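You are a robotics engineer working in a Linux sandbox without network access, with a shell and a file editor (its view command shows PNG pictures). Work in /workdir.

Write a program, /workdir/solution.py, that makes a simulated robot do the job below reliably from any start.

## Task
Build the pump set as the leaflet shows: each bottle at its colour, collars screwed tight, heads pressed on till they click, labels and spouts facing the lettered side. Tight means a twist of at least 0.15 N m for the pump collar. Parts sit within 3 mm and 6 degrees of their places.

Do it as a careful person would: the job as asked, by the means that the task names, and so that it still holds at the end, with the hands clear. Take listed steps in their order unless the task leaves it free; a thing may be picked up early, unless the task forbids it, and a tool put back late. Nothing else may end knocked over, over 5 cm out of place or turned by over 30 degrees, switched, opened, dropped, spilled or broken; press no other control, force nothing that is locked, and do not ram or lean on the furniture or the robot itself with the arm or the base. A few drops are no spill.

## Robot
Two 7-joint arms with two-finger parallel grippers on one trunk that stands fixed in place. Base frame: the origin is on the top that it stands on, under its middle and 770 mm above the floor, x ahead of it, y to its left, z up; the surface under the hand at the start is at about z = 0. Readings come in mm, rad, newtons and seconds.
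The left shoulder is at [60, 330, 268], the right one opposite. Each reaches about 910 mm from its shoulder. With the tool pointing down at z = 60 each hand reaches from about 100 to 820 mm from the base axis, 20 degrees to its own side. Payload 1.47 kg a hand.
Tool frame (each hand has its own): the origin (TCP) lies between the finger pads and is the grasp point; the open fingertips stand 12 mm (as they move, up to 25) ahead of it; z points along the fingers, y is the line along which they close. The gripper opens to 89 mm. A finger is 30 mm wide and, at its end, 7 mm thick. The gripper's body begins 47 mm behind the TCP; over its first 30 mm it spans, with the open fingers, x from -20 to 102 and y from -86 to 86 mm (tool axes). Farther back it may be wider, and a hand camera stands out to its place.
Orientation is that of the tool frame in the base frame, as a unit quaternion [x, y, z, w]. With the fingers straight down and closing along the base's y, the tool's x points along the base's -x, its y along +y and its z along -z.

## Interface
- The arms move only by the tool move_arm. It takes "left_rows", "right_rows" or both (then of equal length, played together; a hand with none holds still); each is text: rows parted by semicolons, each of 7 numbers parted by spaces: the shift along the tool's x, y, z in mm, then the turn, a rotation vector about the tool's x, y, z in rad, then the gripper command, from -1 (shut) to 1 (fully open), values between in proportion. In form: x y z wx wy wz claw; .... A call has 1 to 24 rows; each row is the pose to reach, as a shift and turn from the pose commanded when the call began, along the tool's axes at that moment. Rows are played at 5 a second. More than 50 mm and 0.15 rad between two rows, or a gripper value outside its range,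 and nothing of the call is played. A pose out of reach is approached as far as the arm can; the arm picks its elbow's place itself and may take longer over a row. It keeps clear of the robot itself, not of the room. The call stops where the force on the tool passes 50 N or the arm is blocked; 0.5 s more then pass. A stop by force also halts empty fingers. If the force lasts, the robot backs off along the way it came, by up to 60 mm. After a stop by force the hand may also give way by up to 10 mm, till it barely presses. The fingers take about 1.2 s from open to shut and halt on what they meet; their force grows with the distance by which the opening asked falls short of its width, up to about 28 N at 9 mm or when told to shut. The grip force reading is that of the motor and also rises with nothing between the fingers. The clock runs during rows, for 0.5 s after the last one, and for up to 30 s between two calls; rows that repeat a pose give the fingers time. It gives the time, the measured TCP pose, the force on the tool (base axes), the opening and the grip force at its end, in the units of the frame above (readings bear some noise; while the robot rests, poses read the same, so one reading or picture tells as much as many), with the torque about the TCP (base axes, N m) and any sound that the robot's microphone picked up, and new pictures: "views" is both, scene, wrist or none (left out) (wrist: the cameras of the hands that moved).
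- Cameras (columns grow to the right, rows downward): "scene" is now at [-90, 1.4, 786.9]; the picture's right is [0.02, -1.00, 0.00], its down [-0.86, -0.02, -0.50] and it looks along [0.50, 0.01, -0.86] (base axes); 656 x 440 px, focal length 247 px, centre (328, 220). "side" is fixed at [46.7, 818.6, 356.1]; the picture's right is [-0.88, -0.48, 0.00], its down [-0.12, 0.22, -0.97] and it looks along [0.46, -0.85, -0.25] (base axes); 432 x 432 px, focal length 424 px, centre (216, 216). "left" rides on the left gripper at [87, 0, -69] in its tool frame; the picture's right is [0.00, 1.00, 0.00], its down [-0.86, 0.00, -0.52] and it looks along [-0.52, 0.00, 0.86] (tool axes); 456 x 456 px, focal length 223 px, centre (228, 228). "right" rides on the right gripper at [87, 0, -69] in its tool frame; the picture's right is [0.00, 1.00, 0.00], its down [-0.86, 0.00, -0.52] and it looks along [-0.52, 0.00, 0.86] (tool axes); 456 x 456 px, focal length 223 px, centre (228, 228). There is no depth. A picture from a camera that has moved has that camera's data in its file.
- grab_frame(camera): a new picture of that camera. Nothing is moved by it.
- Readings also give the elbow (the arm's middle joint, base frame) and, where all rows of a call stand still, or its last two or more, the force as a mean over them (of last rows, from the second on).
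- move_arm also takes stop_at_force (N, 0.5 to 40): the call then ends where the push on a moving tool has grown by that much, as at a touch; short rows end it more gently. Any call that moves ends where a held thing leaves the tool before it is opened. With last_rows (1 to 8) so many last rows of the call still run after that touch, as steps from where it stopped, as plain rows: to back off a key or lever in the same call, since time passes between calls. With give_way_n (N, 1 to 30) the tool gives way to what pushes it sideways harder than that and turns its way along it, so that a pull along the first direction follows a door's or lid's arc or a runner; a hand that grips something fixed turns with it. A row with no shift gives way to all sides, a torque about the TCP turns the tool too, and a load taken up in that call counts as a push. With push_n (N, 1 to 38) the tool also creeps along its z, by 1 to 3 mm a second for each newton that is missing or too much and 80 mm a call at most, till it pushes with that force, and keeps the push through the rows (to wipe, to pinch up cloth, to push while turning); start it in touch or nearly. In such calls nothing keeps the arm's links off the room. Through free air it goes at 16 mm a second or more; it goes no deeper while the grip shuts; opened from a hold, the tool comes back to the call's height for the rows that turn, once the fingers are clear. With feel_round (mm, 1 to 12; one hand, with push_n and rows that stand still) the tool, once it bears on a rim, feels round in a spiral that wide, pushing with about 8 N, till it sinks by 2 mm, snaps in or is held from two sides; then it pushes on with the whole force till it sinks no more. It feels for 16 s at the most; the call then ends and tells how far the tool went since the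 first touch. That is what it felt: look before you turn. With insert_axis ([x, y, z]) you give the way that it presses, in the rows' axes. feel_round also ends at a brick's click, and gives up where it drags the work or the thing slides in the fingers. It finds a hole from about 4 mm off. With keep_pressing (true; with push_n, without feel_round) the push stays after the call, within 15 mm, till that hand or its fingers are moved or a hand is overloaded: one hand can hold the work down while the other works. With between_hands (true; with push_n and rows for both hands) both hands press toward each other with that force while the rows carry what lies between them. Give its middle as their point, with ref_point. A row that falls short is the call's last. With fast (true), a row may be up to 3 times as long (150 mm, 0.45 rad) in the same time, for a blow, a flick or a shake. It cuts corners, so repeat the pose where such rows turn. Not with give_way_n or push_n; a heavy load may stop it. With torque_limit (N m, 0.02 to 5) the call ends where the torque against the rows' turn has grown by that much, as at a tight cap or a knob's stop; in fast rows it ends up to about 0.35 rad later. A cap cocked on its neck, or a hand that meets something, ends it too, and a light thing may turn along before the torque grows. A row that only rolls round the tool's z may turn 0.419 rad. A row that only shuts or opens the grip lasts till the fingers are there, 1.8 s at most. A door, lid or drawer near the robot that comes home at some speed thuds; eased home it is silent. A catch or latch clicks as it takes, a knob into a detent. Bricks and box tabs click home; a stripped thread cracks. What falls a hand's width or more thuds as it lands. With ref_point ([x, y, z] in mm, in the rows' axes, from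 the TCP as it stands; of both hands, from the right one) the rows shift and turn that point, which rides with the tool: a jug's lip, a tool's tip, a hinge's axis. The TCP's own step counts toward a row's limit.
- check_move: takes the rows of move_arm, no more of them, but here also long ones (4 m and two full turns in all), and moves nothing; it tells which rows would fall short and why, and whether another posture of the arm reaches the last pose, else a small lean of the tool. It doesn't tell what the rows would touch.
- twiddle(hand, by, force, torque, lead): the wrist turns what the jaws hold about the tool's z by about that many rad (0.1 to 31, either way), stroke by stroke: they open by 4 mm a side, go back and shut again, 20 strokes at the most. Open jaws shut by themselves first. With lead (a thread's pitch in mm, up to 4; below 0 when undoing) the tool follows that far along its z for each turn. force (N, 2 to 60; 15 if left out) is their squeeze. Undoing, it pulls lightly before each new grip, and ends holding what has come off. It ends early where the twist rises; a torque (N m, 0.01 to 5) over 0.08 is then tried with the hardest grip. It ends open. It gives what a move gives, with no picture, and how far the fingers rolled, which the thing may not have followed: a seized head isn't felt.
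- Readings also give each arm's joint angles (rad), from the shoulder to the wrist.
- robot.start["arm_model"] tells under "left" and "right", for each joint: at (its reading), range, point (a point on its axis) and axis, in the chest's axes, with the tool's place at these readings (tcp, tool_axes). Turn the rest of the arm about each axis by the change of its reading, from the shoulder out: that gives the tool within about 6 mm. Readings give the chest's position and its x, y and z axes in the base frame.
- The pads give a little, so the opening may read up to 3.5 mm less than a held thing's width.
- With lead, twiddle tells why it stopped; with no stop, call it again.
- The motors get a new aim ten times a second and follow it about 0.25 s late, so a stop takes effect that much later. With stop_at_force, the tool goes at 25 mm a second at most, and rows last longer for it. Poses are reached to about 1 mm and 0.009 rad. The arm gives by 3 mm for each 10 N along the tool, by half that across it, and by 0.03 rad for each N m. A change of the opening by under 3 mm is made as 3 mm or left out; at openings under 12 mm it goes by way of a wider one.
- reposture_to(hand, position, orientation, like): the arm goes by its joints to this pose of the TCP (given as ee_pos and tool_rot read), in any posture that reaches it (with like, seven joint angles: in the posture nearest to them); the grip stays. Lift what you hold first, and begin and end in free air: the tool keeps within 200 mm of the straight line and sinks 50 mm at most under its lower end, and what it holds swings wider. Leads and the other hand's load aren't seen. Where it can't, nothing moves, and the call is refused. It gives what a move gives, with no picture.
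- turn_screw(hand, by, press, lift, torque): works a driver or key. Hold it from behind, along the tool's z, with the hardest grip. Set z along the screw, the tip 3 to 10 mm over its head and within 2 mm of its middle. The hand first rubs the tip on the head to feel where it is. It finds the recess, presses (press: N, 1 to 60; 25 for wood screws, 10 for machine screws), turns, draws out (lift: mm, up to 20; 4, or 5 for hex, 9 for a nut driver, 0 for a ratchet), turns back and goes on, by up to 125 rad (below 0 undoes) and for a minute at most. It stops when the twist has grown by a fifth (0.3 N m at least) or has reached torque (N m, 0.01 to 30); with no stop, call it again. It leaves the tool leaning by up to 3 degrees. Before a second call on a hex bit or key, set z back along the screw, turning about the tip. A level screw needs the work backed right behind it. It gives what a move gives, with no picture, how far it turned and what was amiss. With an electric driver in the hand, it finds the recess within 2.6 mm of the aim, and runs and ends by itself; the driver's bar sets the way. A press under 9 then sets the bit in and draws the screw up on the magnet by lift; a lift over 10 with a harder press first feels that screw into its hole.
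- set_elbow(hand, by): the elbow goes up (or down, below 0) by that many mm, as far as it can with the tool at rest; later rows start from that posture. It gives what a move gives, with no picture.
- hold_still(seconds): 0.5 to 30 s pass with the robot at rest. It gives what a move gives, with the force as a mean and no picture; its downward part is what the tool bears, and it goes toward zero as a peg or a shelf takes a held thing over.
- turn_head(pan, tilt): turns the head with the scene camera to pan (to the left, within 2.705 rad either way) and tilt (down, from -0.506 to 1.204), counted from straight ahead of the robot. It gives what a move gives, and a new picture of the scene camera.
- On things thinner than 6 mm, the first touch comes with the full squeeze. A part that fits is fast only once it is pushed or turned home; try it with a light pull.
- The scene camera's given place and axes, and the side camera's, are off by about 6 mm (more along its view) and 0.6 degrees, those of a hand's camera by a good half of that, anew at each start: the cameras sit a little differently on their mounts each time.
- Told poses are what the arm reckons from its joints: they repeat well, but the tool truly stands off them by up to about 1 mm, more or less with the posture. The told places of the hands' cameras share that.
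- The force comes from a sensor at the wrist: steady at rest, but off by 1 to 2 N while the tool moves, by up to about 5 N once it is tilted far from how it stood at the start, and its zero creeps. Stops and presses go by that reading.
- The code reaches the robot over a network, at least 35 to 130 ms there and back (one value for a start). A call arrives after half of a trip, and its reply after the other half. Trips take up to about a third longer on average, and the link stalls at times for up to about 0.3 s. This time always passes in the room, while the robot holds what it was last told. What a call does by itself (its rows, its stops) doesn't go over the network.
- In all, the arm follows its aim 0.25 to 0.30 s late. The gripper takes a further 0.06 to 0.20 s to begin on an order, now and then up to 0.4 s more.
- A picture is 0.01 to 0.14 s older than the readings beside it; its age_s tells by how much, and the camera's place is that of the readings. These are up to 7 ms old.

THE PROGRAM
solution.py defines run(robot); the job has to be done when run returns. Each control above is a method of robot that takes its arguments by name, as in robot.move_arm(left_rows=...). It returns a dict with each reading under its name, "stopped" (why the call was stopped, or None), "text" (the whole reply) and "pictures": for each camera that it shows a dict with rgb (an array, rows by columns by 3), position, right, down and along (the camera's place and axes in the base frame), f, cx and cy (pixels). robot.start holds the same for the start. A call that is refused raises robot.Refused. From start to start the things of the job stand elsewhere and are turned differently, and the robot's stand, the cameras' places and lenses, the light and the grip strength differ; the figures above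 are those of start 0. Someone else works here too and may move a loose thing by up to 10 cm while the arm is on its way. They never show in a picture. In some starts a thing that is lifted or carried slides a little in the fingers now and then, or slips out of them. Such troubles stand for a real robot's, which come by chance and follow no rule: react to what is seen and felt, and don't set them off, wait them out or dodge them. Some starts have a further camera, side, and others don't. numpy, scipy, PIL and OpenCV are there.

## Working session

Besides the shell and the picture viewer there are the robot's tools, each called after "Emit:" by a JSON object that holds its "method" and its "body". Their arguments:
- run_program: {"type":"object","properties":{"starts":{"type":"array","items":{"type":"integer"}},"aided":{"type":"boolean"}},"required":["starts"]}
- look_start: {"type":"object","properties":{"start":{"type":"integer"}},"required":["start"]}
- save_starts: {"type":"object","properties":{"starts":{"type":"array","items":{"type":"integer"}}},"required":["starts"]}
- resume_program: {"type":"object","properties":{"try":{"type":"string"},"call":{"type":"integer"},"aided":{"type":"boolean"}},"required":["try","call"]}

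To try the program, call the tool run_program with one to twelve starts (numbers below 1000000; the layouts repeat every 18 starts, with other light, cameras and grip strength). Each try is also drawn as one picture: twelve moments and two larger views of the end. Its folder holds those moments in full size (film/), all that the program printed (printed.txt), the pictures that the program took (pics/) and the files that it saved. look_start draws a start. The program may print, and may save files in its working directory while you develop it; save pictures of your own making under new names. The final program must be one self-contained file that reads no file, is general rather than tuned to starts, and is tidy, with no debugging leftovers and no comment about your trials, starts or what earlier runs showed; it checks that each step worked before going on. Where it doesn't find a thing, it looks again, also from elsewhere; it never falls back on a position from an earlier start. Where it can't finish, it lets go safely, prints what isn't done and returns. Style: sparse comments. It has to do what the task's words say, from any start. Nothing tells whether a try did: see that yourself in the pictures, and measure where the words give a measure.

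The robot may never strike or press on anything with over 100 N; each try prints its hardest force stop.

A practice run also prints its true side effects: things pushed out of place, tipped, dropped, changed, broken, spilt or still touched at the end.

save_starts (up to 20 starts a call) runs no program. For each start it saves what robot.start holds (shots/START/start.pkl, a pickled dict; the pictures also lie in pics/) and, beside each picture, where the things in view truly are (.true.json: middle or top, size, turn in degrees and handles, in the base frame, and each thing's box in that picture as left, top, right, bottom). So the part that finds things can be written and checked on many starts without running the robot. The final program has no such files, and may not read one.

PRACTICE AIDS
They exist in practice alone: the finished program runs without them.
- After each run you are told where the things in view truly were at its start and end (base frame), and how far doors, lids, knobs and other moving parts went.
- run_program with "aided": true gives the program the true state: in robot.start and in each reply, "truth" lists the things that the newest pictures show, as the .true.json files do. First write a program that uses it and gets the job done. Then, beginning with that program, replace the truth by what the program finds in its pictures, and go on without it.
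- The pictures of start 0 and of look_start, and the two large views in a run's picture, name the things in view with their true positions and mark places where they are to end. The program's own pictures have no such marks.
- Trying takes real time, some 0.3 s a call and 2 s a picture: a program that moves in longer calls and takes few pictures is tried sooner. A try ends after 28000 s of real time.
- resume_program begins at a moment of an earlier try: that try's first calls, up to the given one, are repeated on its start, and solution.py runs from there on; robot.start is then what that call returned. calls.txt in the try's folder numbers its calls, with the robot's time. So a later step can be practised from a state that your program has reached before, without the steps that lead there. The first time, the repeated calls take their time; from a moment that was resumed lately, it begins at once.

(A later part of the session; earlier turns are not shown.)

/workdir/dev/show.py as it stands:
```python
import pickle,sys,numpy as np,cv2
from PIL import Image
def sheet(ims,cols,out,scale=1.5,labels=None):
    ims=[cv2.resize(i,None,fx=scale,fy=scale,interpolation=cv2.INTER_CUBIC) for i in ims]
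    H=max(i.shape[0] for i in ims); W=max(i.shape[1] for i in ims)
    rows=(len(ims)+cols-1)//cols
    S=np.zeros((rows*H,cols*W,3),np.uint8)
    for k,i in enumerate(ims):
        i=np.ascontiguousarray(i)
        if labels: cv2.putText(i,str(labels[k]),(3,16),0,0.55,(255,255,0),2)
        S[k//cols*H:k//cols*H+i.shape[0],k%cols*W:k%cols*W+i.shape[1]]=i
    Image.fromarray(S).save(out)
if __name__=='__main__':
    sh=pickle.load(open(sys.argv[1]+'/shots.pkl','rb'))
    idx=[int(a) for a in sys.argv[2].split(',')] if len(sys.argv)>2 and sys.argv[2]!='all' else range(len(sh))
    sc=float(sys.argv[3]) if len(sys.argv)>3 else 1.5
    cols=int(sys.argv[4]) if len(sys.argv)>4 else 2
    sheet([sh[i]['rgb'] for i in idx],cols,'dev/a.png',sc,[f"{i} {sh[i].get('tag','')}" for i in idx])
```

```bash
cd /workdir; cat src/50_arm.py; cat dev/lib.py dev/xlib.py
```

```text
# ---------------------------------------------------------------- arms

CRUISE = 200.0


class Setback(Exception):
    """A step that did not work out; it may be tried again."""


def turn_between(A, B):
    """The rotation vectors that turn each A into its B."""
    sine = np.cross(A, B, axis=1).sum(2) / 2
    size = np.maximum(np.linalg.norm(sine, axis=1), 1e-9)
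    return sine * (np.arctan2(size, ((A * B).sum((1, 2)) - 1) / 2) / size)[:, None]


class Chain:
    """An arm's kinematics, for many postures at once."""

    def __init__(self, model, chest):
        self.at, (self.low, self.high) = np.array(model["at"]), np.array(model["range"]).T
        self.points, self.axes = np.array(model["point"]) + chest, unit(model["axis"])
        self.tool = frame(np.array(model["tcp"]) + chest, model["tool_axes"][2], model["tool_axes"][0])
        self.skew = [np.cross(np.eye(3), axis) for axis in self.axes]

    def forward(self, q):
        T = np.tile(np.eye(4), (len(q), 1, 1))
        points, axes = np.zeros((2, len(q), 7, 3))
        for i, K in enumerate(self.skew):
            points[:, i] = T[:, :3, :3] @ self.points[i] + T[:, :3, 3]
            axes[:, i] = T[:, :3, :3] @ self.axes[i]
            a = (q[:, i] - self.at[i])[:, None, None]
            T[:, :3, :3] = T[:, :3, :3] @ (np.eye(3) + np.sin(a) * K + (1 - np.cos(a)) * (K @ K))
            T[:, :3, 3] = points[:, i] - T[:, :3, :3] @ self.points[i]
        return points, axes, T @ self.tool

    def solve(self, q, goal, rounds, tidy=0.0):
        """Postures near q that reach the goals, and by how much they miss. tidy lifts the elbow and eases the joints."""
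        for left in range(rounds, -1, -1):
            points, axes, T = self.forward(q)
            turn = turn_between(T[:, :3, :3], goal[:, :3, :3])
            miss = np.hstack([(goal[:, :3, 3] - T[:, :3, 3]) / 300, turn])
            if not left:
                return q, 300 * np.linalg.norm(miss, axis=1)
            J = np.concatenate([np.cross(axes, T[:, None, :3, 3] - points) / 300, axes], 2)
            wish = np.zeros_like(q)
            if tidy and left > 4:
                wish[:, :3] = np.cross(axes[:, :3], points[:, 3:4] - points[:, :3])[..., 2] / 400
                wish[:, 2] -= 0.25 * q[:, 2]
                wish += 1.5 * (np.maximum(self.low + 0.5 - q, 0) - np.maximum(q - self.high + 0.5, 0))
                wish *= tidy
            rest = miss - (wish[:, None] @ J)[:, 0]
            step = wish + (J @ np.linalg.solve(J.transpose(0, 2, 1) @ J + 1e-3 * np.eye(6), rest[..., None]))[..., 0]
            step /= np.maximum(np.abs(step).max(1, keepdims=True) / 0.4, 1)
            q = np.clip(q + step, self.low + 0.02, self.high - 0.02)

    def margin(self, q):
        return np.minimum(q - self.low, self.high - q).min(-1)


def blend(A, B, part):
    T = A @ pose(turn=part * rotvec(inv(A) @ B))
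    T[:3, 3] = A[:3, 3] + part * (B[:3, 3] - A[:3, 3])
    return T


def skin(pieces, spacing):
    """Points on the surfaces of the pieces, about so far apart."""
    found = []
    for piece in pieces:
        if piece.facing is None:
            X = piece.points
            for a, b, c in X[ConvexHull(X).simplices]:
                n = int(max(norm(a - b), norm(b - c), norm(a - c)) / spacing) + 1
                i, j = np.triu_indices(n + 1)
                found.append(a + np.outer(n - j, b - a) / n + np.outer(i, c - a) / n)
    found = np.vstack(found)
    return found[np.unique(np.round(found / spacing), axis=0, return_index=True)[1]]


@functools.lru_cache(None)
def hand_skin(width):
    backs = finger_backs(width)
    return np.vstack([skin(finger_pads(width) + backs[::3], 4), skin(backs[1::3] + backs[2::3] + PALM + LENS, 10)])


def nearest(solids, X, within=60.0):
    """The distance from each point to the nearest of the solids or the table, up to a limit."""
    flat = X.reshape(-1, 3)
    room = np.minimum(flat[:, 2], within)
    for pieces, T in solids:
        local = apply(inv(T), flat)
        for piece in pieces:
            if piece.facing is None:
                near = np.flatnonzero(((local - piece.middle) ** 2).sum(1) < (piece.radius + within) ** 2)
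                room[near] = np.minimum(room[near], piece.distance(local[near]))
    return room.reshape(X.shape[:-1])


def above(T, load=()):
    """The pose raised till wrist, hand and load are higher than all that stands on the table."""
    X = np.vstack([lathe((22, 26), (90, -50), (65, -270), n=12), box((106,), (-16, 16), (-64, -100)), *load])
    return shift(z=max(CRUISE - apply(T, X)[:, 2].min(), 0)) @ T


class Arm:
    def __init__(self, robot, name, state):
        self.robot, self.name, self.state = robot, name, state
        self.chain = Chain(state["arm_model"][name], np.array(state["chest position"], float))
        self.side = 1 if name == "left" else -1
        self.mount = Mount(CAMERA)
        self.opening, self.load, self.other = OPEN, None, None

    @property
    def T(self):
        return pose(self.state[self.name + "_ee_pos"], Rotation.from_quat(self.state[self.name + "_tool_rot"]).as_rotvec())

    @property
    def q(self):
        return np.array(self.state[self.name + "_joint angles"], float)

    @property
    def width(self):
        return float(self.state[self.name + "_grip_width"])

    @property
    def force(self):
        return np.array(self.state[self.name + "_wrist_force"], float)

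    def call(self, control, **arguments):
        reply = getattr(self.robot, control)(**arguments)
        self.state.update({key: value for key, value in reply.items() if key != "pictures"})
        return reply

    def view(self, picture):
        carrier = frame(picture["position"], picture["along"], picture["right"]) @ inv(CAMERA)
        carrier[:3, 3] = self.T[:3, 3]
        return View(picture, self.mount, carrier, self.width)

    def look(self):
        return self.view(self.call("grab_frame", camera=self.name)["pictures"][self.name])

    def balls(self, q, width, load=()):
        """Spheres that enclose the arm (the first 11), the hand and what it holds."""
        points, _, T = self.chain.forward(q)
        chain = [(0, 3, t, r) for t, r in ((0.3, 72), (0.55, 70), (0.8, 70), (1, 80))]
        chain += [(3, 4, t, r) for t, r in ((0.22, 70), (0.42, 58), (0.62, 52), (0.82, 55), (1, 62))]
        chain += [(4, 6, 0.5, 56), (4, 6, 1, 46)]
        arm = np.stack([points[:, a] * (1 - t) + points[:, b] * t for a, b, t, _ in chain], 1)
        y, knee = width / 2 + 5, np.interp(width, (0, 89), (44, 72))
        hand = [(88, 0, -82, 25), (55, 0, -112, 14), (-42, 0, -100, 28)]
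        for s in (-1, 1):
            hand += [(0, 18 * s, -120, 42), (0, 20 * s, -72, 36), (0, knee * s, -55, 20),
                     (0, y * s, reach(width) - 14, 18), (0, (y + 6) * s, reach(width) - 40, 20)]
        hand = np.array(hand + [(*point, 5) for point in load], float)
        centres = np.concatenate([arm, hand[:, :3] @ T[:, :3, :3].transpose(0, 2, 1) + T[:, None, :3, 3]], 1)
        return centres, np.array([c[3] for c in chain] + list(hand[:, 3]), float)

    def room(self, q, solids, width, load=(), aloft=False):
        """The room in each posture to the things, the feet and the other arm; aloft, the hand's room counts too."""
        centres, radii = self.balls(q, width, load)
        count = len(radii) if aloft else 11
        room = (nearest(solids, centres[:, :count], 140) - radii[:count]).min(1)
        if aloft:
            room = np.minimum(room, (centres[:, 4:, 2] - radii[4:]).min(1) - CRUISE + 30)
        for arm, first in ((self, 7), (self.other, 0)):
            offset = centres[:, first:] - arm.chain.points[0]
            offset[..., 2] = np.maximum(offset[..., 2], 0)
            bulge = np.interp(centres[:, first:, 2], (130, 220), (48, 62))
            room = np.minimum(room, (np.linalg.norm(offset, axis=2) - bulge - radii[first:]).min(1))
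        theirs, sizes = self.other.balls(self.other.q[None], self.other.width)
        apart = np.linalg.norm(centres[:, :count, None] - theirs, axis=3) - radii[:count, None] - sizes
        return np.minimum(room, apart.min((1, 2)))

    def postures(self, paths, solids, width, load=(), roll=(0, 0)):
        """For each path of tool poses: the cost of the best posture that can follow it, and that posture above its start.

        roll is how far the tool must be free to turn about its z at the path's end.
        """
        paths = np.array([[above(path[0], load), *path] for path in paths])
        chain, shoulder = self.chain, self.chain.points[0]
        seeds = np.array([(0, -0.3, 0, 2.2, j5, j6, j7) for j7 in (-2, 0, 2)
                          for j5, j6 in ((0, 1.2), (1.4, 1), (-1.4, 1), (2.6, -1), (-2.6, -1))], float)
        goals = np.repeat(paths[:, -1], len(seeds), 0)
        q = np.tile(seeds, (len(paths), 1))
        way = goals[:, :3, 3] - 200 * goals[:, :3, 2] - shoulder
        q[:, 0] = np.arctan2(way[:, 1], way[:, 0]) * chain.axes[0, 2]
        q, miss = chain.solve(q, goals, 45, tidy=0.5)
        alive = np.flatnonzero(miss < 1)
        costs, starts = np.full(len(goals), np.inf), q.copy()
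        if len(alive):
            q = q[alive]
            _, axes, T = chain.forward(q)
            sense = (axes[:, 6] * T[:, :3, 2]).sum(1)
            margin = np.min([chain.margin(q + np.outer(sense * r, np.eye(7)[6])) for r in roll], 0)
            room, worst = self.room(q, solids, width), np.zeros(len(q))
            for k in range(paths.shape[1] - 1, 0, -1):
                for part in (0.34, 0.67, 1):
                    goal = np.array([blend(path[k], path[k - 1], part) for path in paths])[alive // len(seeds)]
                    q, miss = chain.solve(q, goal, 5)
                    margin, worst = np.minimum(margin, chain.margin(q)), np.maximum(worst, miss)
                room = np.minimum(room, self.room(q, solids, width, load, aloft=k == 1))
            elbow = chain.forward(q)[0][:, 3, 2]
            cost = (0.12 * np.abs(q - self.q).max(1) + 5 * np.maximum(0.4 - margin, 0) + np.maximum(25 - room, 0) / 15
                    + np.maximum(540 - elbow, 0) / 100 + 1.0 * (np.abs(q[:, 4]) > 2) + 0.2 * np.abs(q[:, 2]))
            costs[alive] = np.where((worst < 1.5) & (margin > 0.1) & (room > 2), cost, np.inf)
            starts[alive] = q
        best = costs.reshape(len(paths), -1).argmin(1) + len(seeds) * np.arange(len(paths))
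        return costs[best], starts[best]

    def route(self, goal, solids, load):
        """Postures to pass on the way to the goal, high over the table."""
        start, chain = self.q, self.chain
        ends = self.room(np.array([start, goal]), solids, self.width, load, aloft=True)

        def lack(stops):
            q = np.vstack([np.linspace(a, b, int(np.abs(a - b).max() / 0.05) + 2) for a, b in zip(stops, stops[1:])])
            need = np.minimum(ends[0] + 40 * np.abs(q - start).max(1), ends[1] + 40 * np.abs(q - goal).max(1))
            return (np.minimum(need - 3, 20) - self.room(q, solids, self.width, load, aloft=True)).max()

        def raised(q, level):
            T = chain.forward(q[None])[2][0]
            return chain.solve(q[None], (shift(z=max(level - T[2, 3], 0)) @ T)[None], 12)[0][0]

        def routes():
            random = np.random.default_rng(0)
            middle = (start + goal) / 2
            yield [start, goal]
            for level in (280, 340, 400):
                yield [start, raised(middle, level), goal]
                yield [start, raised(start, level), raised(middle, level), raised(goal, level), goal]
            for _ in range(200):
                level = random.uniform(250, 420)
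                aside = np.clip(middle + random.normal(0, random.uniform(0.2, 0.9), 7), chain.low + 0.2, chain.high - 0.2)
                yield [start, raised(start, level), raised(aside, level), raised(goal, level), goal]

        least, best = np.inf, None
        for stops in routes():
            least, best = min((least, best), (lack(stops), stops), key=lambda pair: pair[0])
            if least <= 0:
                break
        if least > 18:
            raise Setback("no free way for the %s arm" % self.name)
        for k in range(len(best) - 2, 0, -1):
            if lack(best[:k] + best[k + 1:]) <= max(least, 0):
                del best[k]
        return best[1:]

    def travel(self, goal, solids):
        """Rises, then swings to a posture."""
        load = () if self.load is None else self.load.corners()
        high = above(self.T, load)
        if gap(high, self.T) > 5:
            self.move(high)
        if np.abs(goal - self.q).max() > 0.01:
            for stop in self.route(goal, solids, load):
                self.swing(stop)

    def swing(self, goal, depth=0):
        """Goes by the joints to a posture, in halves where the whole would bow too far or is refused."""
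        way = self.chain.forward(np.linspace(self.q, goal, 15))[2]
        T, at = way[-1], way[:, :3, 3]
        bow = np.linalg.norm(at - np.linspace(at[0], at[-1], 15), axis=1).max()
        reply = None
        if bow < 170 and at[:, 2].min() > min(at[0, 2], at[-1, 2]) - 40:
            try:
                reply = self.call("reposture_to", hand=self.name, position=at[-1].tolist(), like=goal.tolist(),
                                  orientation=Rotation.from_matrix(T[:3, :3]).as_quat().tolist())
            except self.robot.Refused:
                pass
        if reply is None:
            if depth == 3:
                raise Setback("the %s arm was refused its way" % self.name)
            self.swing((self.q + goal) / 2, depth + 1)
            self.swing(goal, depth + 1)
        elif reply["stopped"] and gap(self.T, T) > 10:
            raise Setback("the %s arm was stopped: %s" % (self.name, reply["stopped"]))

    def rows(self, poses, step, turn=0.14):
        start = last = self.T
        rows = []
        for goal in poses:
            n = max(1, int(np.ceil(max(gap(last, goal) / step, norm(rotvec(inv(last) @ goal)) / turn))))
            rows += [inv(start) @ blend(last, goal, (i + 1) / n) for i in range(n)]
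            last = goal
        return rows

    def text(self, rows):
        claw = np.clip(self.opening / 44.5 - 1, -1, 1) if self.opening < OPEN else 1
        return ";".join(" ".join("%.4f" % v for v in (*row[:3, 3], *rotvec(row), claw)) for row in rows)

    def move(self, *poses, step=45.0, opening=None, **options):
        """Goes along straight lines through the poses; returns why it was stopped, if it was."""
        if opening is not None:
            self.opening = opening
        rows = self.rows(poses, step)
        if len(rows) > 24:
            start = self.T
            return (self.move(*[start @ row for row in rows[:20]], step=50, **options)
                    or self.move(*[start @ row for row in rows[20:]], step=50, **options))
        return self.call("move_arm", **{self.name + "_rows": self.text(rows)}, **options)["stopped"]

    def grip(self, opening):
        self.move(self.T, opening=opening)
        return self.width
import glob,pickle,sys,json,time
for _f in sorted(glob.glob('/workdir/src/*.py')): exec(compile(open(_f).read(),_f,'exec'))
sys.path.insert(0,'/workdir/dev')
from show import sheet
def camT(p):
    return frame(p['position'],p['along'],p['right'])
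def draw(view,bodies,scale=3,crop=None,span=1.5):
    im=cv2.resize(view.rgb.astype('u1'),None,fx=scale,fy=scale,interpolation=cv2.INTER_CUBIC)
    allp=[]
    for body in bodies:
        P,n,t=outline(body,view)
        if not len(P): continue
        at=view.pixels(apply(body.seen_from(view),P)); o,s=find_edges(view,at,n,t,span); allp.append(at)
        for a,oo,ss in zip(at,o,s):
            cv2.circle(im,tuple(np.round(((a+.5)*scale-.5)*16).astype(int)),14,(0,255,0) if ss>10 and abs(oo)<.9 else (255,0,255),-1,cv2.LINE_AA,4)
    if crop is not None:
        c=np.vstack(allp).mean(0) if allp else view.centre
        M=np.float32([[1,0,crop*scale/2-c[0]*scale],[0,1,crop*scale/2-c[1]*scale]]).round()
        im=cv2.warpAffine(im,M,(int(crop*scale),)*2)
    return im
def load(run): return pickle.load(open(glob.glob('/workdir/runs/%s*/shots.pkl'%run)[0],'rb'))
def mkview(s,mount):
    st=s['state']; n=s['cam']
    carrier=frame(s['position'],s['along'],s['right'])@inv(CAMERA); carrier[:3,3]=st[n+'_ee_pos']
    return View(s,mount,carrier,st[n+'_grip_width'])
def truthT(t):
    off={'pump caddy':(0,0,20),'pump collar':(0,0,10),'pump head':(0,-13.5,11.2),'dip tube pump':(0,0,-31),'pump parts rack':(0,0,56),'leaflet':(0,0,133),'bottle board':(0,0,4)}.get(t['name'],(0,0,56))
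    return pose(t['centre'],(0,0,np.radians(t['yaw'])))@pose(-np.array(off,float))
def tget(s,n): return [truthT(t) for t in s['truth'] if t['name']==n]
def fmt(T): return '%s yaw %.1f tilt %.1f'%(T[:3,3].round(1),np.degrees(heading(T)),np.degrees(tilt(T)))
np.set_printoptions(suppress=True,linewidth=160)
RUNS=sorted(glob.glob('/workdir/runs/01[56]_start*'),key=lambda r:int(r.split('start')[1]))
def loadrun(r): return pickle.load(open(r+'/shots.pkl','rb')),pickle.load(open(r+'/known.pkl','rb'))

import pickle
SHOTS=[]
class Spy:
    """wraps the robot: logs calls and keeps pictures"""
    def __init__(s,r,verbose=False): s.r=r; s.start=r.start; s.Refused=r.Refused; s.verbose=verbose; s.truth=None; s.tag=''; s.state={k:v for k,v in r.start.items() if k not in('pictures','truth','text')}
    def __getattr__(s,n):
        def f(**kw):
            try: o=getattr(s.r,n)(**kw)
            except s.r.Refused as e:
                print('  REFUSED',n,e); raise
            s.state.update({k:v for k,v in o.items() if k not in('pictures','truth','text')})
            if o.get('stopped') : print('  [%.1f] %s stopped: %s'%(s.state['t'],n,o['stopped'][:150]))
            extra=[l for l in o['text'].split('\n') if not l.startswith(('t:','left_','right_','chest','head pan','left joints','right joints','stopped'))]
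            if extra and n!='grab_frame': print('  [%.1f] %s: %s'%(s.state['t'],n,' | '.join(extra)[:300]))
            if o.get('pictures'):
                s.truth=o.get('truth')
                for c,p in o['pictures'].items():
                    SHOTS.append(dict(p,cam=c,tag=s.tag,truth=o.get('truth'),state=dict(s.state)))
            return o
        return f
def dump(): pickle.dump(SHOTS,open('shots.pkl','wb'))
def down(p,yaw,t=0): return frame(p,-EZ,[np.cos(yaw),np.sin(yaw),0])@spin(t,EY)
def truthT(t):
    off={'pump caddy':(0,0,20),'pump collar':(0,0,10),'pump head':(0,-13.5,11.2),'dip tube pump':(0,0,-31),'pump parts rack':(0,0,56),'leaflet':(0,0,133)}.get(t['name'],(0,0,56))
    return pose(t['centre'],(0,0,np.radians(t['yaw'])))@pose(-np.array(off,float))
def things(tr): return tr['things'] if isinstance(tr,dict) else tr
def fmt(T): return '%s yaw %.1f tilt %.1f'%(T[:3,3].round(1),np.degrees(heading(T)),np.degrees(tilt(T)))

ARM_MODEL={'left': {'at': [1.05889, -0.36826, -0.37507, 2.0197, -0.13334, 1.46765, -2.4206], 'range': [[-3.05433, 3.05433], [-2.02458, 2.05949], [-3.05433, 3.05433], [-0.05236, 3.15905], [-3.05433, 3.05433], [-1.65806, 3.10669], [-3.05433, 3.05433]], 'point': [[60.0, 330.0, 0.0], [60.0, 330.0, 0.0], [8.3, 422.0, 273.4], [47.4, 391.7, 291.0], [316.1, 169.4, 332.1], [316.1, 169.4, 332.1], [373.3, 119.3, 235.1]], 'axis': [[0.0, 0.0, -1.0], [0.8718, 0.4899, 0.0], [0.1764, -0.3139, -0.9329], [0.6438, 0.7538, -0.1319], [-0.7474, 0.6563, 0.103], [0.6599, 0.7514, 0.0004], [-0.0003, -0.0003, 1.0]], 'slides': [False, False, False, False, False, False, False], 'tcp': [373.3, 119.3, 85.3], 'tool_axes': [[-1.0, -0.0003, -0.0003], [-0.0003, 1.0, 0.0003], [0.0003, 0.0003, -1.0]]}, 'right': {'at': [1.36799, -0.62291, -0.80512, 2.17643, -0.43895, 1.44025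, -2.41327], 'range': [[-3.05433, 3.05433], [-2.02458, 2.05949], [-3.05433, 3.05433], [-0.05236, 3.15905], [-3.05433, 3.05433], [-1.65806, 3.10669], [-3.05433, 3.05433]], 'point': [[60.0, -330.0, 0.0], [60.0, -330.0, 0.0], [25.6, -497.4, 238.0], [68.6, -476.1, 259.2], [350.9, -268.8, 284.3], [350.9, -268.8, 284.3], [407.8, -218.3, 187.3]], 'axis': [[0.0, 0.0, 1.0], [-0.9795, 0.2015, 0.0], [-0.1175, -0.5714, 0.8122], [-0.5608, 0.7132, 0.4206], [0.7407, 0.6592, -0.1301], [-0.6649, 0.7469, -0.0008], [0.0007, -0.0005, -1.0]], 'slides': [False, False, False, False, False, False, False], 'tcp': [407.9, -218.4, 37.5], 'tool_axes': [[-1.0, 0.0009, -0.0007], [0.0009, 1.0, -0.0005], [0.0007, -0.0005, -1.0]]}}

class Lab:
    def __init__(s,robot):
        s.robot=robot; s.st=st=dict(robot.start); st.setdefault('arm_model',ARM_MODEL); st.setdefault('chest position',[0,0,268])
        s.L,s.R=Arm(robot,'left',st),Arm(robot,'right',st); s.L.other,s.R.other=s.R,s.L
        s.tr={}; s.solids=[(MAST,np.eye(4)),(LEAFLET,pose((700,153,0),(0,0,np.radians(-97)))),([Piece(box((100,600),(-900,-480),(0,400)))],np.eye(4))]
    def get(s,n,tr=None): return [truthT(t) for t in things(tr or s.robot.truth) if t['name']==n]
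    def goto(s,arm,paths,w,roll=(0,0),extra=()):
        c,q=arm.postures(paths,s.solids,w,roll=roll); k=c.argmin(); assert np.isfinite(c[k]),'no posture'
        arm.travel(q[k],s.solids+list(extra))
        return paths[k]
    def home(s,arm): s.goto(arm,[[down((300,340*arm.side,330),a)]*2 for a in angles(12)],OPEN)
    def show(s,arm,tag): print(' ',tag,fmt(arm.T@spin(np.pi,EY)),'F',arm.force,'M',s.st[arm.name+'_moment'],'w',arm.width,'t',s.st['t'])
    def tshow(s,*names):
        for t in things(s.robot.truth):
            if any(n in t['name'] for n in names): print('   truth',t['name'],t['centre'],t['yaw'],t['tilt'])

def run(robot):
    robot=Spy(robot)
    try: main(robot)
    finally: dump()
```

```bash
cd /workdir; cat dev/d1.py dev/d2.py dev/d5.py dev/v7.py dev/e9.py; cat dev/list2.py; cd dev; python3 list2.py
```

```text
from lib import *
def getviews(r):
    sh,kn=loadrun(r); M={c:Mount(CAMERA) for c in('left','right')}
    vs=[mkview(s,M[s['cam']]) for s in sh]
    for c in M: balance([v for v,s in zip(vs,sh) if s['cam']==c and s['tag']=='survey'])
    return sh,kn,vs,M
def err(T,U): return '(%.0f %.0f %.0f°)'%(*(T[:2,3]-U[:2,3]),np.degrees(wrap(heading(T)-heading(U))))
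if __name__=='__main__':
  for r in RUNS:
    sh,kn,vs,M=getviews(r); sv=vs[:8]; get=lambda n:[truthT(t) for t in kn if n in t['name']]
    line=r[-2:]
    for n,pr,turns,cell in (('caddy',CADDY_PROBES,[spin(a) for a in angles(60)],4),('rack',RACK_PROBES,[spin(a) for a in angles(60)],6),('leaflet',LEAFLET_PROBES,[spin(a) for a in np.radians(np.arange(-130,-49,4))],8)):
        t=time.time(); S,P=sweep(sv,pr,turns,*FLOOR,cell); f=peaks(S,P,turns,2,80)
        line+=' | %s %s %.2f %.2f %.1fs'%(n,err(f[0][1],get(n)[0]),f[0][0],f[1][0],time.time()-t)
    print(line)
from d1 import *
def big(sv):
    out=[]
    for pr,turns,cell in ((CADDY_PROBES,[spin(a) for a in angles(60)],4),(RACK_PROBES,[spin(a) for a in angles(60)],6),(LEAFLET_PROBES,[spin(a) for a in np.radians(np.arange(-130,-49,4))],8)):
        out.append(peaks(*sweep(sv,pr,turns,*FLOOR,cell),turns,1,80)[0][1])
    return out
def bbc(kind,T):
    X=kind.points; return apply(T,(X.min(0)+X.max(0))/2)
if __name__=='__main__':
  for r in RUNS:
    sh,kn,vs,M=getviews(r); sv=vs[:8]; get=lambda n:[t for t in kn if n in t['name']]
    C,K,Lf=big(sv); scr=[(RACK[1:2],K),(MAST,np.eye(4)),(LEAFLET,Lf),(CADDY[:1],C)]
    line=r[-2:]; t=time.time()
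    for kind,c in zip(BOTTLES,COLOURS):
        turns=kind.turns(24,(4,)); f=peaks(*sweep(sv,kind.probes,turns,*FLOOR,5,scr[:3]),turns,2,90); tr=get(c)[0]
        line+=' %s %.0f %d/%d %.2f %.2f|'%(c[0],norm(bbc(kind,f[0][1])-tr['centre']),np.degrees(tilt(f[0][1])),tr['tilt'],f[0][0],f[1][0]); scr.append((BOTTLE,f[0][1]))
    for kind in (COLLARS,HEADS):
        turns=kind.turns(12,(4,)); f=peaks(*sweep(sv,kind.probes,turns,*FLOOR,3,scr),turns,5,28); trs=get('pump '+kind.name)
        line+=' '+kind.name
        for s,T in f:
            d=min(norm(bbc(kind,T)-tr['centre']) for tr in trs); line+=' %.2f'%s+('*%d'%d if d<20 else '(%d,%d)'%tuple(T[:2,3]))
    print(line.replace('0.','.'),'%.1fs'%(time.time()-t))
from d2 import *
def prep(r):
    sh,kn,vs,M=getviews(r); sv=vs[:8]; C,K,Lf=big(sv)
    for c in M:
        b=calibrate([v for v,s in zip(vs,sh) if s['cam']==c and s['tag']=='cal'],[v for v,s in zip(vs,sh) if s['cam']==c and s['tag']=='survey'],C)
    return sh,kn,vs,M,b.T,K,Lf
def good(vs,X,n=5,r=20):
    c=[v for v in vs if v.clear(v.pixels(X)) and v.inside(v.pixels(X+box((-r,r),(-r,r),(-r,r)))).all() and unit(v.eye-X)[2]>.5]
    return sorted(c,key=lambda v:norm(v.eye-X))[:n]
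def desc(kind,b,tr):
    return '[%.2f d%.1f t%d y%d]'%(b.support,norm(bbc(kind,b.T)-tr['centre']),np.degrees(tilt(b.T)),np.degrees(wrap(heading(b.T)-np.radians(tr['yaw']),kind.period)))
if __name__=='__main__':
  which=sys.argv[1]; tags=sys.argv[2].split(','); ims=[]; labels=[]
  for r in RUNS:
    sh,kn,vs,M,C,K,Lf=prep(r); get=lambda n:[t for t in kn if n in t['name']]
    scr=[(RACK[1:2],K),(MAST+FEET,np.eye(4)),(LEAFLET,Lf),(CADDY[:1],C)]
    use=[v for v,s in zip(vs,sh) if s['tag'] in tags]
    for kind in {'h':[HEADS],'c':[COLLARS],'b':BOTTLES}[which]:
        for tr in get(kind.name.replace(' bottle',' pump bottle') if which=='b' else 'pump '+kind.name):
            X=np.array(tr['centre']); t=time.time()
            g=good(use,X,5,40 if which=='b' else 20); f=identify(kind,g,X+(3,-3,0),scr,20)
            alt=[b for b in f if kind.apart(b.T,f[0].T)>.5]
            bad=norm(bbc(kind,f[0].T)-X)>2.5 or abs(np.degrees(tilt(f[0].T))-tr['tilt'])>8 or f[0].support<.6 or (alt and alt[0].support>f[0].support-.06)
            if bad or tr['tilt']>5: print(r[-2:],'BAD' if bad else '   ',X.astype(int),tr['tilt'],len(g),desc(kind,f[0],tr),desc(kind,alt[0],tr) if alt else '','%.1fs'%(time.time()-t))
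            if bad and len(ims)<32:
                for v in g[:2]: 
                    c=(150 if which=='b' else 70)*v.scale(X); ims.append(cv2.resize(draw(v,f[:1],230/c,c),(230,230))); labels.append(r[-2:])
  if ims: sheet(ims,8,'a.png',1,labels)
from d5 import *
ims=[];labels=[]
for k,X,c in ((0,(343,367,64),0),(7,(188,361,64),2),(11,(273,276,64),2),(6,(118,215,24),2),(9,(173,156,24),2),(12,(414,369,64),1)):
    sh,kn,vs,M,C,K,Lf=prep(RUNS[k]); X=np.array(X,float)
    scr=[(RACK[1:2],K),(MAST+FEET,np.eye(4)),(LEAFLET,Lf),(CADDY[:1],C)]
    g=good(vs,X); f=identify(BOTTLES[c],g,X+(3,-3,0),scr,20)
    for v in (g+g)[:5]:
        cc=170*v.scale(X); ims.append(cv2.resize(draw(v,f[:1],230/cc,cc),(230,230))); labels.append(k)
    for v in g[:3]:
        cc=170*v.scale(X); u=mkview(sh[vs.index(v)],v.mount); u.rgb=np.dstack([patches(v,COLOURS[c])]*3); ims.append(cv2.resize(draw(u,f[:1],230/cc,cc),(230,230))); labels.append(k)
sheet(ims,8,'a.png',1,labels)
def main(robot):
    lab=Lab(robot); L,R,goto=lab.L,lab.R,lab.goto
    side=([Piece(box((100,700),(-1000,-480),(0,400)))],np.eye(4))
    lab.solids=[(MAST,np.eye(4)),([Piece(box((430,900),(-480,700),(0,275)))],np.eye(4)),side]
    known={}
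    def note():
        for t in robot.truth:
            if not any(w in t['name'] for w in('pump','leaflet','board')):
                known[(t['name'],0)]=t; continue
            key=[k for k in known if k[0]==t['name'] and (t['name'] not in('pump head','pump collar','dip tube pump') or norm(np.array(k[1])-t['centre'])<15)]
            for k in key:
                if norm(np.array(k[1])-t['centre'])>4: print('MOVED',k,t['centre'],lab.st['t'])
                del known[k]
            known[(t['name'],tuple(t['centre']))]=t
    robot.tag='survey'
    for arm,spots in ((L,[(380,90,-20),(270,190,-140),(440,340,0),(330,400,100)]),(R,[(320,-340,-100),(440,-280,0),(260,-120,140),(380,-20,20)])):
        for x,y,a in spots:
            goto(arm,[[down((x,y,330),np.radians(a))]],OPEN); arm.look(); note()
    get=lambda n:[t for t in known.values() if n in t['name']]
    ry=get('rack')[0]['centre'][1]
    side=([Piece(box((100,700),(-1000,min(ry-230,-480)),(0,400)))],np.eye(4))
    lab.solids=[(MAST,np.eye(4)),side,(RACK+[Piece(box((-75,75),(78,102),(112,148)))],truthT(get('rack')[0]))]+[(LEAFLET,truthT(t)) for t in get('leaflet')]
    for t in get('pump bottle'): lab.solids.append(([Piece(box((-45,45),(-45,45),(-t['centre'][2],t['centre'][2]-4)))],pose(t['centre'])))
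    lab.solids.append((CADDY,truthT(get('caddy')[0])))
    for t in get('pump head')+get('pump collar'): lab.solids.append(([Piece(box((-25,25),(-25,25),(-10,16)))],pose(t['centre'])))
    def around(arm,at,sweep):
        v=np.array(at)-arm.chain.points[0]; out=np.arctan2(v[1],v[0])
        opts=[(dz,d,sw) for dz in(0,40,80) for d in(0,-.6,.6,-1.2,1.2) for sw in (sweep,sweep/2)]
        paths=[[down(np.array(at)+(0,0,dz),out+d+k*sw) for k in(-1,-.5,0,.5,1)] for dz,d,sw in opts]
        room=np.array([nearest(lab.solids,np.vstack([apply(T,hand_skin(OPEN)[::3]) for T in p])).min() for p in paths])
        ok=np.flatnonzero(room>15)
        if not len(ok): print('no room',at); return
        c,q=arm.postures([paths[i] for i in ok],lab.solids,OPEN); c=c+np.array([opts[i][0]/60+.3*abs(opts[i][1])+(sweep-opts[i][2]) for i in ok])
        k=c.argmin()
        if not np.isfinite(c[k]): print('no view',at); return
        try: arm.travel(q[k],lab.solids)
        except Setback as e: print('setback',e,at); return
        p=paths[ok[k]]
        if abs(q[k][4])>2 or ok[k]: print(arm.name,np.round(at),opts[ok[k]],round(c[k],1),q[k].round(1))
        for ps in (p[:1],p[1:3],p[3:]):
            arm.move(*ps); arm.look(); note()
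    for arm in (R,L):
        robot.tag='cal'; around(arm,np.array(get('caddy')[0]['centre'])+(0,0,130),2.1)
        robot.tag='close'
        if arm is R:
            for t in get('pump head')+get('pump collar'):
                if t['tilt']>5 or t['centre'][2]<17: around(arm,np.array(t['centre'])+(0,0,85),1.4)
            goto(R,[[down((300,-340,330),a)] for a in angles(12)],OPEN)
        else:
            for t in get('pump bottle'):
                if t['tilt']>5 or t['centre'][0]<230: around(arm,np.array([*t['centre'][:2],t['centre'][2]*2+50]),1.6)
    pickle.dump(list(known.values()),open('known.pkl','wb'))
    print('others',[(t['name'],t['centre']) for k,t in known.items() if k[1]==0])
import json,glob,pickle
for s in range(18):
    seen={}
    for f in glob.glob(f'shots/{s}/pics/*.true.json'):
        for t in json.load(open(f))['things']:
            seen[(t['name'],tuple(t['centre']))]=t
    sh={'pump caddy':'CAD','pump parts rack':'RACK','bottle board':'BRD','leaflet':'LF','pump collar':'c','pump head':'h','teal pump bottle':'T','purple pump bottle':'P','orange pump bottle':'O'}
    out=[]
    for k in sorted(seen):
        t=seen[k]
        if t['name']=='dip tube pump' and t['tilt']==0: continue
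        if t['name'] not in sh: continue
        n=sh.get(t['name'],t['name'])
        out.append('%s(%d,%d,%d|%d%s)'%(n,*t['centre'],t.get('yaw',0),('/%d'%t['tilt']) if t.get('tilt') else ''))
    print(s,' '.join(out))
0 
1 
2 
3 
4 
5 
6 
7 
8 
9 
10 
11 
12 
13 
14 
15 
16 
17 
```

```bash
cd /workdir; cat dev/e5.py dev/e6.py dev/e7.py
```

```text
def main(robot):
    lab=Lab(robot); L,R,goto,show,tshow=lab.L,lab.R,lab.goto,lab.show,lab.tshow
    tr=robot.start['truth']
    caddy=lab.get('pump caddy',tr)[0]; rack=lab.get('pump parts rack',tr)[0]
    lab.solids+=[(RACK,rack)]
    bottles={c:lab.get(c+' pump bottle',tr)[0] for c in COLOURS}; pumps=lab.get('dip tube pump',tr)
    ex=lambda:[(BOTTLE,T) for T in bottles.values()]
    seen={}; lab.home(L)
    goto(R,[[down(caddy[:3,3]+(0,0,150),b)]*2 for b in angles(12)],OPEN); R.call('hold_still',seconds=2); R.look(); caddy=lab.get('pump caddy')[0]
    for arm in (R,L):
        vs=[]
        for a,z in ((0,130),(2.1,130),(4.2,130)):
            robot.tag='cal'
            goto(arm,[[down(caddy[:3,3]+(0,0,z)-20*np.array([np.cos(b),np.sin(b),0]),b)]*2 for b in (a-.3,a,a+.3)],OPEN,extra=ex()); vs.append(arm.look())
        caddy=lab.get('pump caddy')[0]
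        fing=Body(finger_pads(OPEN),np.eye(4),[0]*6,held='fingers',screens=[(finger_backs(OPEN),np.eye(4))])
        refine([fing],vs,(10,8,6,4,2),arm.mount)
        cb=Body(CADDY,caddy,(20,20,.7,.001,.001,.1)); refine([cb,fing],vs,(6,4,2,1.5,1.5),arm.mount)
        m=inv(CAMERA)@arm.mount.T; print(arm.name,'mount',m[:3,3].round(2).tolist(),rotvec(m).round(5).tolist(),'caddy',fmt(cb.T),cb.support,fing.support); tshow('caddy')
        seen[arm.name]=cb.T
        if arm is R: lab.home(R)
    robot.tag='bottle'
    for k,c in enumerate(COLOURS):
        B=bottles[c]
        G=[frame((0,0,90),-EZ,s*EX) for s in(1,-1)]
        L.opening=OPEN
        path=goto(L,[[shift(z=70)@B@g,B@g] for g in G],70,extra=ex()); g=inv(B)@path[1]
        v=L.look(); b=Body(BOTTLE,lab.get(c+' pump bottle')[0],(5,5,1,.01,.01,.1)); refine([b],[v]); print('bottle',fmt(b.T),b.support); B=b.T
        L.move(B@g,opening=66); L.grip(0); show(L,'grip'); L.move(shift(z=130)@B@g); 
        v=L.look(); tshow(c); show(L,'up')
        del bottles[c]
        P=seen['left']@shift(PITCH*(k-1))
        goto(L,[[P@shift(z=130)@g,P@shift(z=5)@g]],48,extra=ex())
        L.move(P@shift(z=48)@g); L.move(P@shift(z=46)@g); show(L,'over'); L.look(); tshow(c,'caddy')
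        L.move(P@shift(z=-4)@g,step=5,stop_at_force=5); show(L,'in'); print('bottom',(L.T@inv(g))[:3,3])
        L.grip(62); L.move(shift(z=70)@L.T); v=L.look(); tshow(c,'caddy')
        b=Body(BOTTLE,P@shift(z=5),(5,5,3,.01,.01,.1),screens=[(CADDY[:1],seen['left'])]); refine([b],[v]); print('bottle',fmt(b.T),b.support)
        bottles[c]=b.T
    lab.home(L)
    robot.tag='pump'
    for k,U in enumerate(pumps):
        path=goto(R,[[down(U[:3,3]+(0,0,70),a),down(U[:3,3]+(0,0,29),a)] for a in (0,np.pi)],30,extra=ex())
        R.grip(34); v=R.look(); b=Body(PUMP[2:],U,(5,5,.5,.005,.005,0)); refine([b],[v]); print('pump',fmt(b.T),b.support)
        T=path[1].copy(); T[:2,3]=b.T[:2,3]; R.move(T); R.grip(0); show(R,'grip'); g=inv(b.T)@R.T; R.move(shift(z=135)@R.T); R.look(); show(R,'up')
        P=seen['right']@shift(PITCH*(k-1)); N=P[:3,3]
        path=goto(R,[[down(N+(0,0,265),a),down(N+(0,0,146),a)] for a in angles(12)],14,extra=ex())
        v=R.look()
        R.move(shift(z=-60)@path[0],step=10,stop_at_force=4); show(R,'half')
        R.move(shift(z=-10)@path[1],step=5,stop_at_force=4); show(R,'in'); R.grip(40); R.move(shift(z=30)@R.T); R.look(); tshow('dip',COLOURS[k],'caddy')
        R.move(shift(z=40)@R.T)
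    R.look()
def main(robot):
    lab=Lab(robot); L,R,goto,show,tshow=lab.L,lab.R,lab.goto,lab.show,lab.tshow
    print(list(robot.start))
    R.opening=40
    for k,v in dict(left_ee_pos=[300.1,339.9,329.4],left_tool_rot=[0.5,0.866,0,0],left_grip_width=62).items(): lab.st.setdefault(k,v)
    R.call('hold_still',seconds=.5)
    R.mount.T=CAMERA@pose([-0.32, 1.63, 1.59],[0.01048, -0.00291, -0.00556])
    caddy=pose((377.1,75.1,0),(0,0,np.radians(88.4))); rack=pose((373,-192,0),(0,0,np.radians(-91)))
    lab.solids+=[(RACK,rack),(CADDY,caddy)]+[(BOTTLE+[Piece(lathe((8,112),(8,150)))],caddy@shift(PITCH*k,0,12)) for k in(-1,0,1)]
    robot.tag='collar'
    for k,at in enumerate([(379.5,-131,8),(378,-193,8),(376.5,-255,8)]):
        C=pose(at)
        path=goto(R,[[down(C[:3,3]+(0,0,170),a),down(C[:3,3]+(0,0,29),a)] for a in (np.pi,)],50)
        R.move(shift(z=40)@path[1],opening=46); v=R.look(); b=Body(COLLAR,C,(5,5,.5,.005,.005,0)); refine([b],[v]); print('collar',fmt(b.T),b.support)
        T=path[1].copy(); T[:2,3]=b.T[:2,3]; R.move(T); R.grip(0); show(R,'grip'); R.move(shift(z=180)@R.T); R.look()
        N=(caddy@shift(PITCH*(k-1)))[:3,3]
        path=goto(R,[[down(N+(0,0,200),a),down(N+(0,0,135),a)] for a in angles(12)],34,(-1,1))
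        R.look()
        R.move(path[1],step=4,stop_at_force=4); show(R,'on'); R.look(); tshow('collar')
        if k==0:
            for i in range(3):
                o=R.call('twiddle',hand='right',by=15,torque=.2,lead=3); show(R,'tw'); print([l for l in o['text'].split('\n') if not l.startswith(('left','right_','chest'))])
                R.look(); tshow('collar','caddy','teal')
                if o['stopped']: break
        else:
            for i in range(6):
                o=R.call('hold_still',seconds=.5); allow=o['right joints allow a turn about the tool\'s z of']; print('allow',allow)
                n=int(min(allow[0]-.3,5.5)/.25)
                kw=dict(push_n=5) if k==1 else {}
                rows=[pose((0,0,0 if k==1 else (j+1)*.25*3/6.283),(0,0,0)) for j in range(n)]
                txt=';'.join('0 0 %.3f 0 0 %.3f -1'%(r[2,3],.25*(j+1)) for j,r in enumerate(rows))
                try: o=R.call('move_arm',right_rows=txt,torque_limit=.2,**kw)
                except robot.Refused: break
                show(R,'turned %d'%n); print([l for l in o['text'].split('\n') if not l.startswith(('left','right_','chest'))]); R.look(); tshow('collar','caddy',COLOURS[k])
                if o['stopped']: break
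                R.grip(43)
                allow=o['right joints allow a turn about the tool\'s z of']; n=int(min(-allow[1]-.3,5.8)/.4)
                R.call('move_arm',right_rows=';'.join('0 0 0 0 0 %.3f %.3f'%(-.4*(j+1),43/44.5-1) for j in range(n))); R.grip(0); show(R,'regrip')
        R.grip(46); R.move(shift(z=40)@R.T); R.look(); tshow('collar','caddy','bottle','dip'); R.move(shift(z=40)@R.T)
    R.look(); R.call('hold_still',seconds=.5)
def brief(o): print('   ',[l for l in o['text'].split('\n') if not l.startswith(('left','right_','chest','head pan','t:'))])
def main(robot):
    lab=Lab(robot); L,R,goto,show,tshow=lab.L,lab.R,lab.goto,lab.show,lab.tshow
    R.opening=0
    R.mount.T=CAMERA@pose([-0.32, 1.63, 1.59],[0.01048, -0.00291, -0.00556])
    caddy=pose((377.1,75.1,0),(0,0,np.radians(88.4))); rack=pose((373,-192,0),(0,0,np.radians(-91)))
    lab.solids+=[(RACK,rack),(CADDY,caddy)]+[(BOTTLE+[Piece(lathe((8,112),(8,150)))],caddy@shift(PITCH*k,0,12)) for k in(-1,0,1)]
    robot.tag='collar'
    def coll():
        for t in things(robot.truth):
            if t['name'] in('pump caddy','pump collar','pump head') and t['centre'][1]>-30: print('   truth',t['name'],t['centre'],t['yaw'],t['tilt'])
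    for i in range(6):
        ax=R.chain.forward(R.q[None]); sense=ax[1][0,6]@ax[2][0,:3,2]
        room=(R.chain.high[6]-R.q[6]) if sense>0 else (R.q[6]-R.chain.low[6])
        n=int(min(room-.3,5.5)/.25); print('room',room,n)
        if n>0:
            txt=';'.join('0 0 0 0 0 %.3f -1'%(.25*(j+1)) for j in range(n))
            o=R.call('move_arm',right_rows=txt,torque_limit=.2,push_n=4)
            show(R,'turned %d'%n); brief(o); R.look(); coll()
            if o['stopped']: break
        R.grip(43); z=R.T[2,3]
        room=(R.q[6]-R.chain.low[6]) if sense>0 else (R.chain.high[6]-R.q[6]); n=int(min(room-.3,5.8)/.4)
        R.call('move_arm',right_rows=';'.join('0 0 0 0 0 %.3f %.3f'%(-.4*(j+1),43/44.5-1) for j in range(n))); R.grip(0); show(R,'regrip')
    for tq in (.25,.35,.5):
        o=R.call('twiddle',hand='right',by=2,torque=tq,lead=2.5); show(R,'tw %.2f'%tq); brief(o); R.look(); coll()
    R.grip(46); R.move(shift(z=40)@R.T); R.look(); R.move(shift(z=40)@R.T)
    robot.tag='head'
    for k,(c,yaw) in enumerate([((334,-108,19),-171),((317,-245,19),5)]):
        H=truthT(dict(name='pump head',centre=c,yaw=yaw))
        G=[frame((0,0,34.5),-EZ,s*EY) for s in(1,-1)]
        path=goto(R,[[shift(z=150)@H@g,H@g] for g in G],40); g=inv(H)@path[1]
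        R.move(shift(z=40)@path[1],opening=38); v=R.look(); b=Body(HEAD,H,(5,5,.5,.005,.005,.1)); refine([b],[v]); print('head',fmt(b.T),b.support)
        R.move(b.T@g); R.grip(0); show(R,'grip'); R.move(shift(z=190)@R.T); R.look()
        P=caddy@shift(PITCH*(k-1),0,12)
        path=goto(R,[[P@shift(z=175)@g,P@shift(z=135)@g]],25)
        R.look(); R.move(P@shift(z=156)@g); R.look(); coll()
        R.move(P@shift(z=135)@g,step=3,stop_at_force=3); show(R,'touch'); print('socket',(R.T@inv(g))[:3,3]); R.look(); coll()
        if k==0: o=R.call('move_arm',right_rows=R.text([np.eye(4)]*10),push_n=25,feel_round=3); brief(o)
        else:
            for f in (6,10,14,18,22,26):
                o=R.call('move_arm',right_rows=R.text([np.eye(4)]*8),push_n=f); brief(o); show(R,'push %d'%f)
        show(R,'press'); print('socket',(R.T@inv(g))[:3,3]); R.look(); coll()
        R.grip(40); R.move(shift(z=40)@R.T); R.look(); coll()
    for a in (0,1.6,3.1):
        goto(R,[[down(caddy[:3,3]+(0,-30,230),b)]*2 for b in (a-.2,a,a+.2)],40); R.look()
```

View /workdir/start0/pics/000_scene.png

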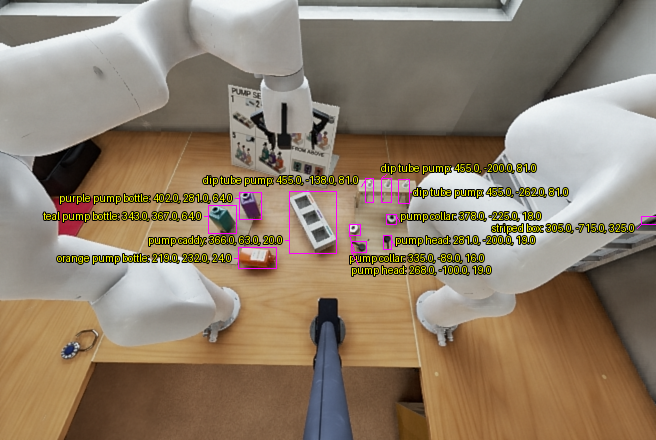

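```bash
cd /workdir; python3 dev/list2.py; cd dev; time python3 d5.py b survey
```

```text
0 O(219,232,24|175/90) CAD(366,63,20|28) c(335,-89,16|161/26) c(378,-313,16|-7/22) c(378,-225,18|-25) h(265,-353,11|56/180) h(268,-100,19|149) h(281,-200,19|-90) P(402,281,64|-161) T(343,367,64|156)
1 BRD(375,272,4|-90) O(329,300,64|-148) CAD(378,75,20|88) c(377,-255,18|-91) c(378,-193,18|-91) c(380,-131,18|-91) h(202,-188,11|-18/180) h(317,-245,19|5) h(334,-108,19|-171) RACK(373,-192,56|-91) P(482,300,64|176) T(406,288,64|-70)
2 LF(590,69,133|-80) O(183,388,64|-94) CAD(275,108,20|-131) c(287,-313,16|-144/22) c(290,-88,16|45/23) c(296,-244,18|-123) h(134,-119,11|-19/180) h(197,-259,19|150) h(231,-200,19|-90) RACK(315,-200,56|-90) P(433,383,64|-89) T(305,380,64|-90)
3 LF(633,132,133|-76) O(197,219,61|131/13) CAD(276,51,20|38) c(329,-362,15|145/21) c(337,-266,18|-19) c(360,-172,18|122) h(190,-164,19|-129) h(229,-333,19|-127) h(282,-235,19|1) RACK(328,-248,56|-85) P(440,299,64|-111) T(314,329,64|24)
4 LF(637,-43,133|-92) O(261,327,64|-81) CAD(352,43,20|120) c(367,-237,18|-62) c(386,-288,18|-89) c(394,-160,18|-134) h(240,-258,8|-45/75) h(277,-164,19|-89) h(284,-302,19|-18) RACK(380,-226,56|-89) P(448,267,64|-90) T(349,281,64|2)
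5 O(252,221,64|-96) CAD(333,39,20|-1) c(330,-338,15|102/21) c(390,-161,18|-90) c(425,-218,18|58) h(272,-212,19|46) h(292,-142,19|150) h(302,-286,19|-90) RACK(385,-223,56|-90) P(464,233,64|-97) T(344,256,64|-65)
6 LF(586,110,133|-87) O(118,215,24|0/90) CAD(341,7,20|-65) c(290,-300,18|110) c(305,-406,18|-22) c(332,-197,16|21/22) h(210,-217,19|14) h(225,-319,19|45) h(226,-396,19|31) P(388,272,64|70) T(297,280,64|-53)
7 LF(637,153,133|-81) O(188,361,64|71) CAD(341,119,20|-12) c(285,-223,18|38) c(289,-310,18|112) c(335,-109,18|-118) h(201,-47,11|-79/180) h(206,-205,19|66) h(212,-322,19|-6) RACK(306,-205,56|-86) P(516,415,24|29/90) T(314,377,64|25)
8 O(239,334,64|-120) CAD(351,2,20|-179) c(369,-204,18|-101) c(387,-268,18|12) c(412,-116,18|164) h(223,-238,19|-59) h(260,-113,19|-110) h(283,-186,19|-101) RACK(365,-203,56|-101) P(516,370,62|49/15) T(367,290,64|-82)
9 O(173,156,24|20/90) CAD(329,-22,20|-140) c(381,-229,18|88) c(385,-342,18|84) c(405,-396,18|-171) h(263,-452,9|-5/90) h(270,-148,11|-137/180) h(283,-243,19|-89) RACK(367,-304,56|-89) P(490,273,64|-122) T(362,249,64|41)
10 BRD(349,350,4|-93) LF(659,160,133|-94) O(229,385,64|-14) CAD(339,101,20|67) c(363,-86,15|45/21) c(390,-182,18|-2) c(399,-269,18|-11) h(196,-335,11|39/180) h(253,-189,19|117) h(255,-103,19|179) RACK(365,-200,56|-90) P(475,324,64|-57) T(333,368,64|86)
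11 BRD(360,317,4|-90) LF(669,166,133|-80) O(273,276,64|-27) CAD(312,114,20|178) c(340,-267,18|3) c(403,-110,18|-122) c(429,-215,18|119) h(236,-115,8|-124/75) h(273,-314,19|81) h(275,-180,19|76) RACK(385,-208,56|-90) P(487,293,64|35) T(385,341,64|167)
12 BRD(343,335,4|-84) LF(693,101,133|-93) O(221,298,64|-107) CAD(342,122,20|-74) c(335,-196,18|-160) c(348,-266,18|-93) c(367,-111,18|126) h(247,-238,19|48) h(254,-337,8|7/75) h(308,-99,19|-166) RACK(347,-204,56|-93) P(414,369,64|-70) T(322,362,64|58)
13 BRD(264,392,4|-87) LF(560,155,133|-92) O(166,426,64|-99) CAD(260,206,20|-159) c(182,-188,18|-179) c(239,-31,16|-142/26) c(250,-229,18|148) h(130,-123,19|-33) h(166,-30,19|-180) h(172,-238,19|81) RACK(222,-141,56|-90) P(342,378,64|-137) T(262,363,64|141)
14 O(280,329,24|-28/90) CAD(323,21,20|-143) c(335,-368,18|-111) c(351,-196,18|70) c(360,-294,18|-108) h(212,-251,10|-116/24) h(249,-347,19|-13) h(280,-195,19|-10) RACK(355,-292,56|-108) P(459,201,64|108) T(367,185,64|130)
15 O(238,329,64|45) CAD(349,77,20|-154) c(355,-120,18|165) c(399,-295,18|-90) c(405,-241,18|-156) h(226,-59,9|-107/90) h(320,-310,11|123) h(339,-203,19|46) RACK(365,-200,56|-90) P(409,195,24|136/90) T(373,325,64|-176)
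16 BRD(354,398,4|-93) LF(669,209,133|-89) O(258,357,64|164) CAD(309,163,20|-122) c(379,-45,18|103) c(427,-130,18|-138) c(429,-238,16|103/23) h(298,-47,19|25) h(312,-124,19|-90) h(325,-211,19|159) RACK(396,-125,56|-90) P(471,321,61|-133/12) T(403,434,64|-45)
17 BRD(309,382,4|-78) LF(609,208,133|-100) O(177,477,24|-147/90) CAD(290,139,20|37) c(316,-102,18|-88) c(318,-164,18|-88) c(333,-242,18|-16) h(220,-80,19|142) h(234,-147,19|78) h(263,-234,19|169) RACK(313,-164,56|-88) P(415,377,64|98) T(324,348,64|8)
18     [219 232  24] 90 5 [0.78 d1.5 t89 y0] [0.34 d20.5 t93 y35] 1.3s
21     [197 219  61] 13 5 [0.73 d0.9 t13 y0]  1.4s
24 BAD [118 215  24] 90 5 [0.77 d18.4 t89 y0] [0.28 d23.7 t90 y38] 1.5s
25 BAD [516 415  24] 90 3 [0.78 d4.0 t91 y0] [0.44 d5.1 t88 y0] 1.0s
26     [516 370  62] 15 3 [0.77 d1.2 t14 y0]  0.9s
27 BAD [173 156  24] 90 5 [0.68 d17.8 t89 y0] [0.30 d41.8 t3 y-39] 1.2s
32 BAD [279 329  24] 90 4 [0.42 d8.9 t89 y-11] [0.37 d16.1 t90 y27] 1.0s
33 BAD [409 195  24] 90 5 [0.58 d18.8 t89 y3] [0.53 d6.3 t84 y7] 1.3s
34     [471 321  61] 12 3 [0.85 d0.5 t11 y0]  0.8s
35 BAD [177 477  24] 90 3 [0.67 d2.7 t93 y0] [0.62 d17.8 t89 y0] 0.8s
real	1m14.052s
user	1m14.127s
sys	0m0.476s
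```

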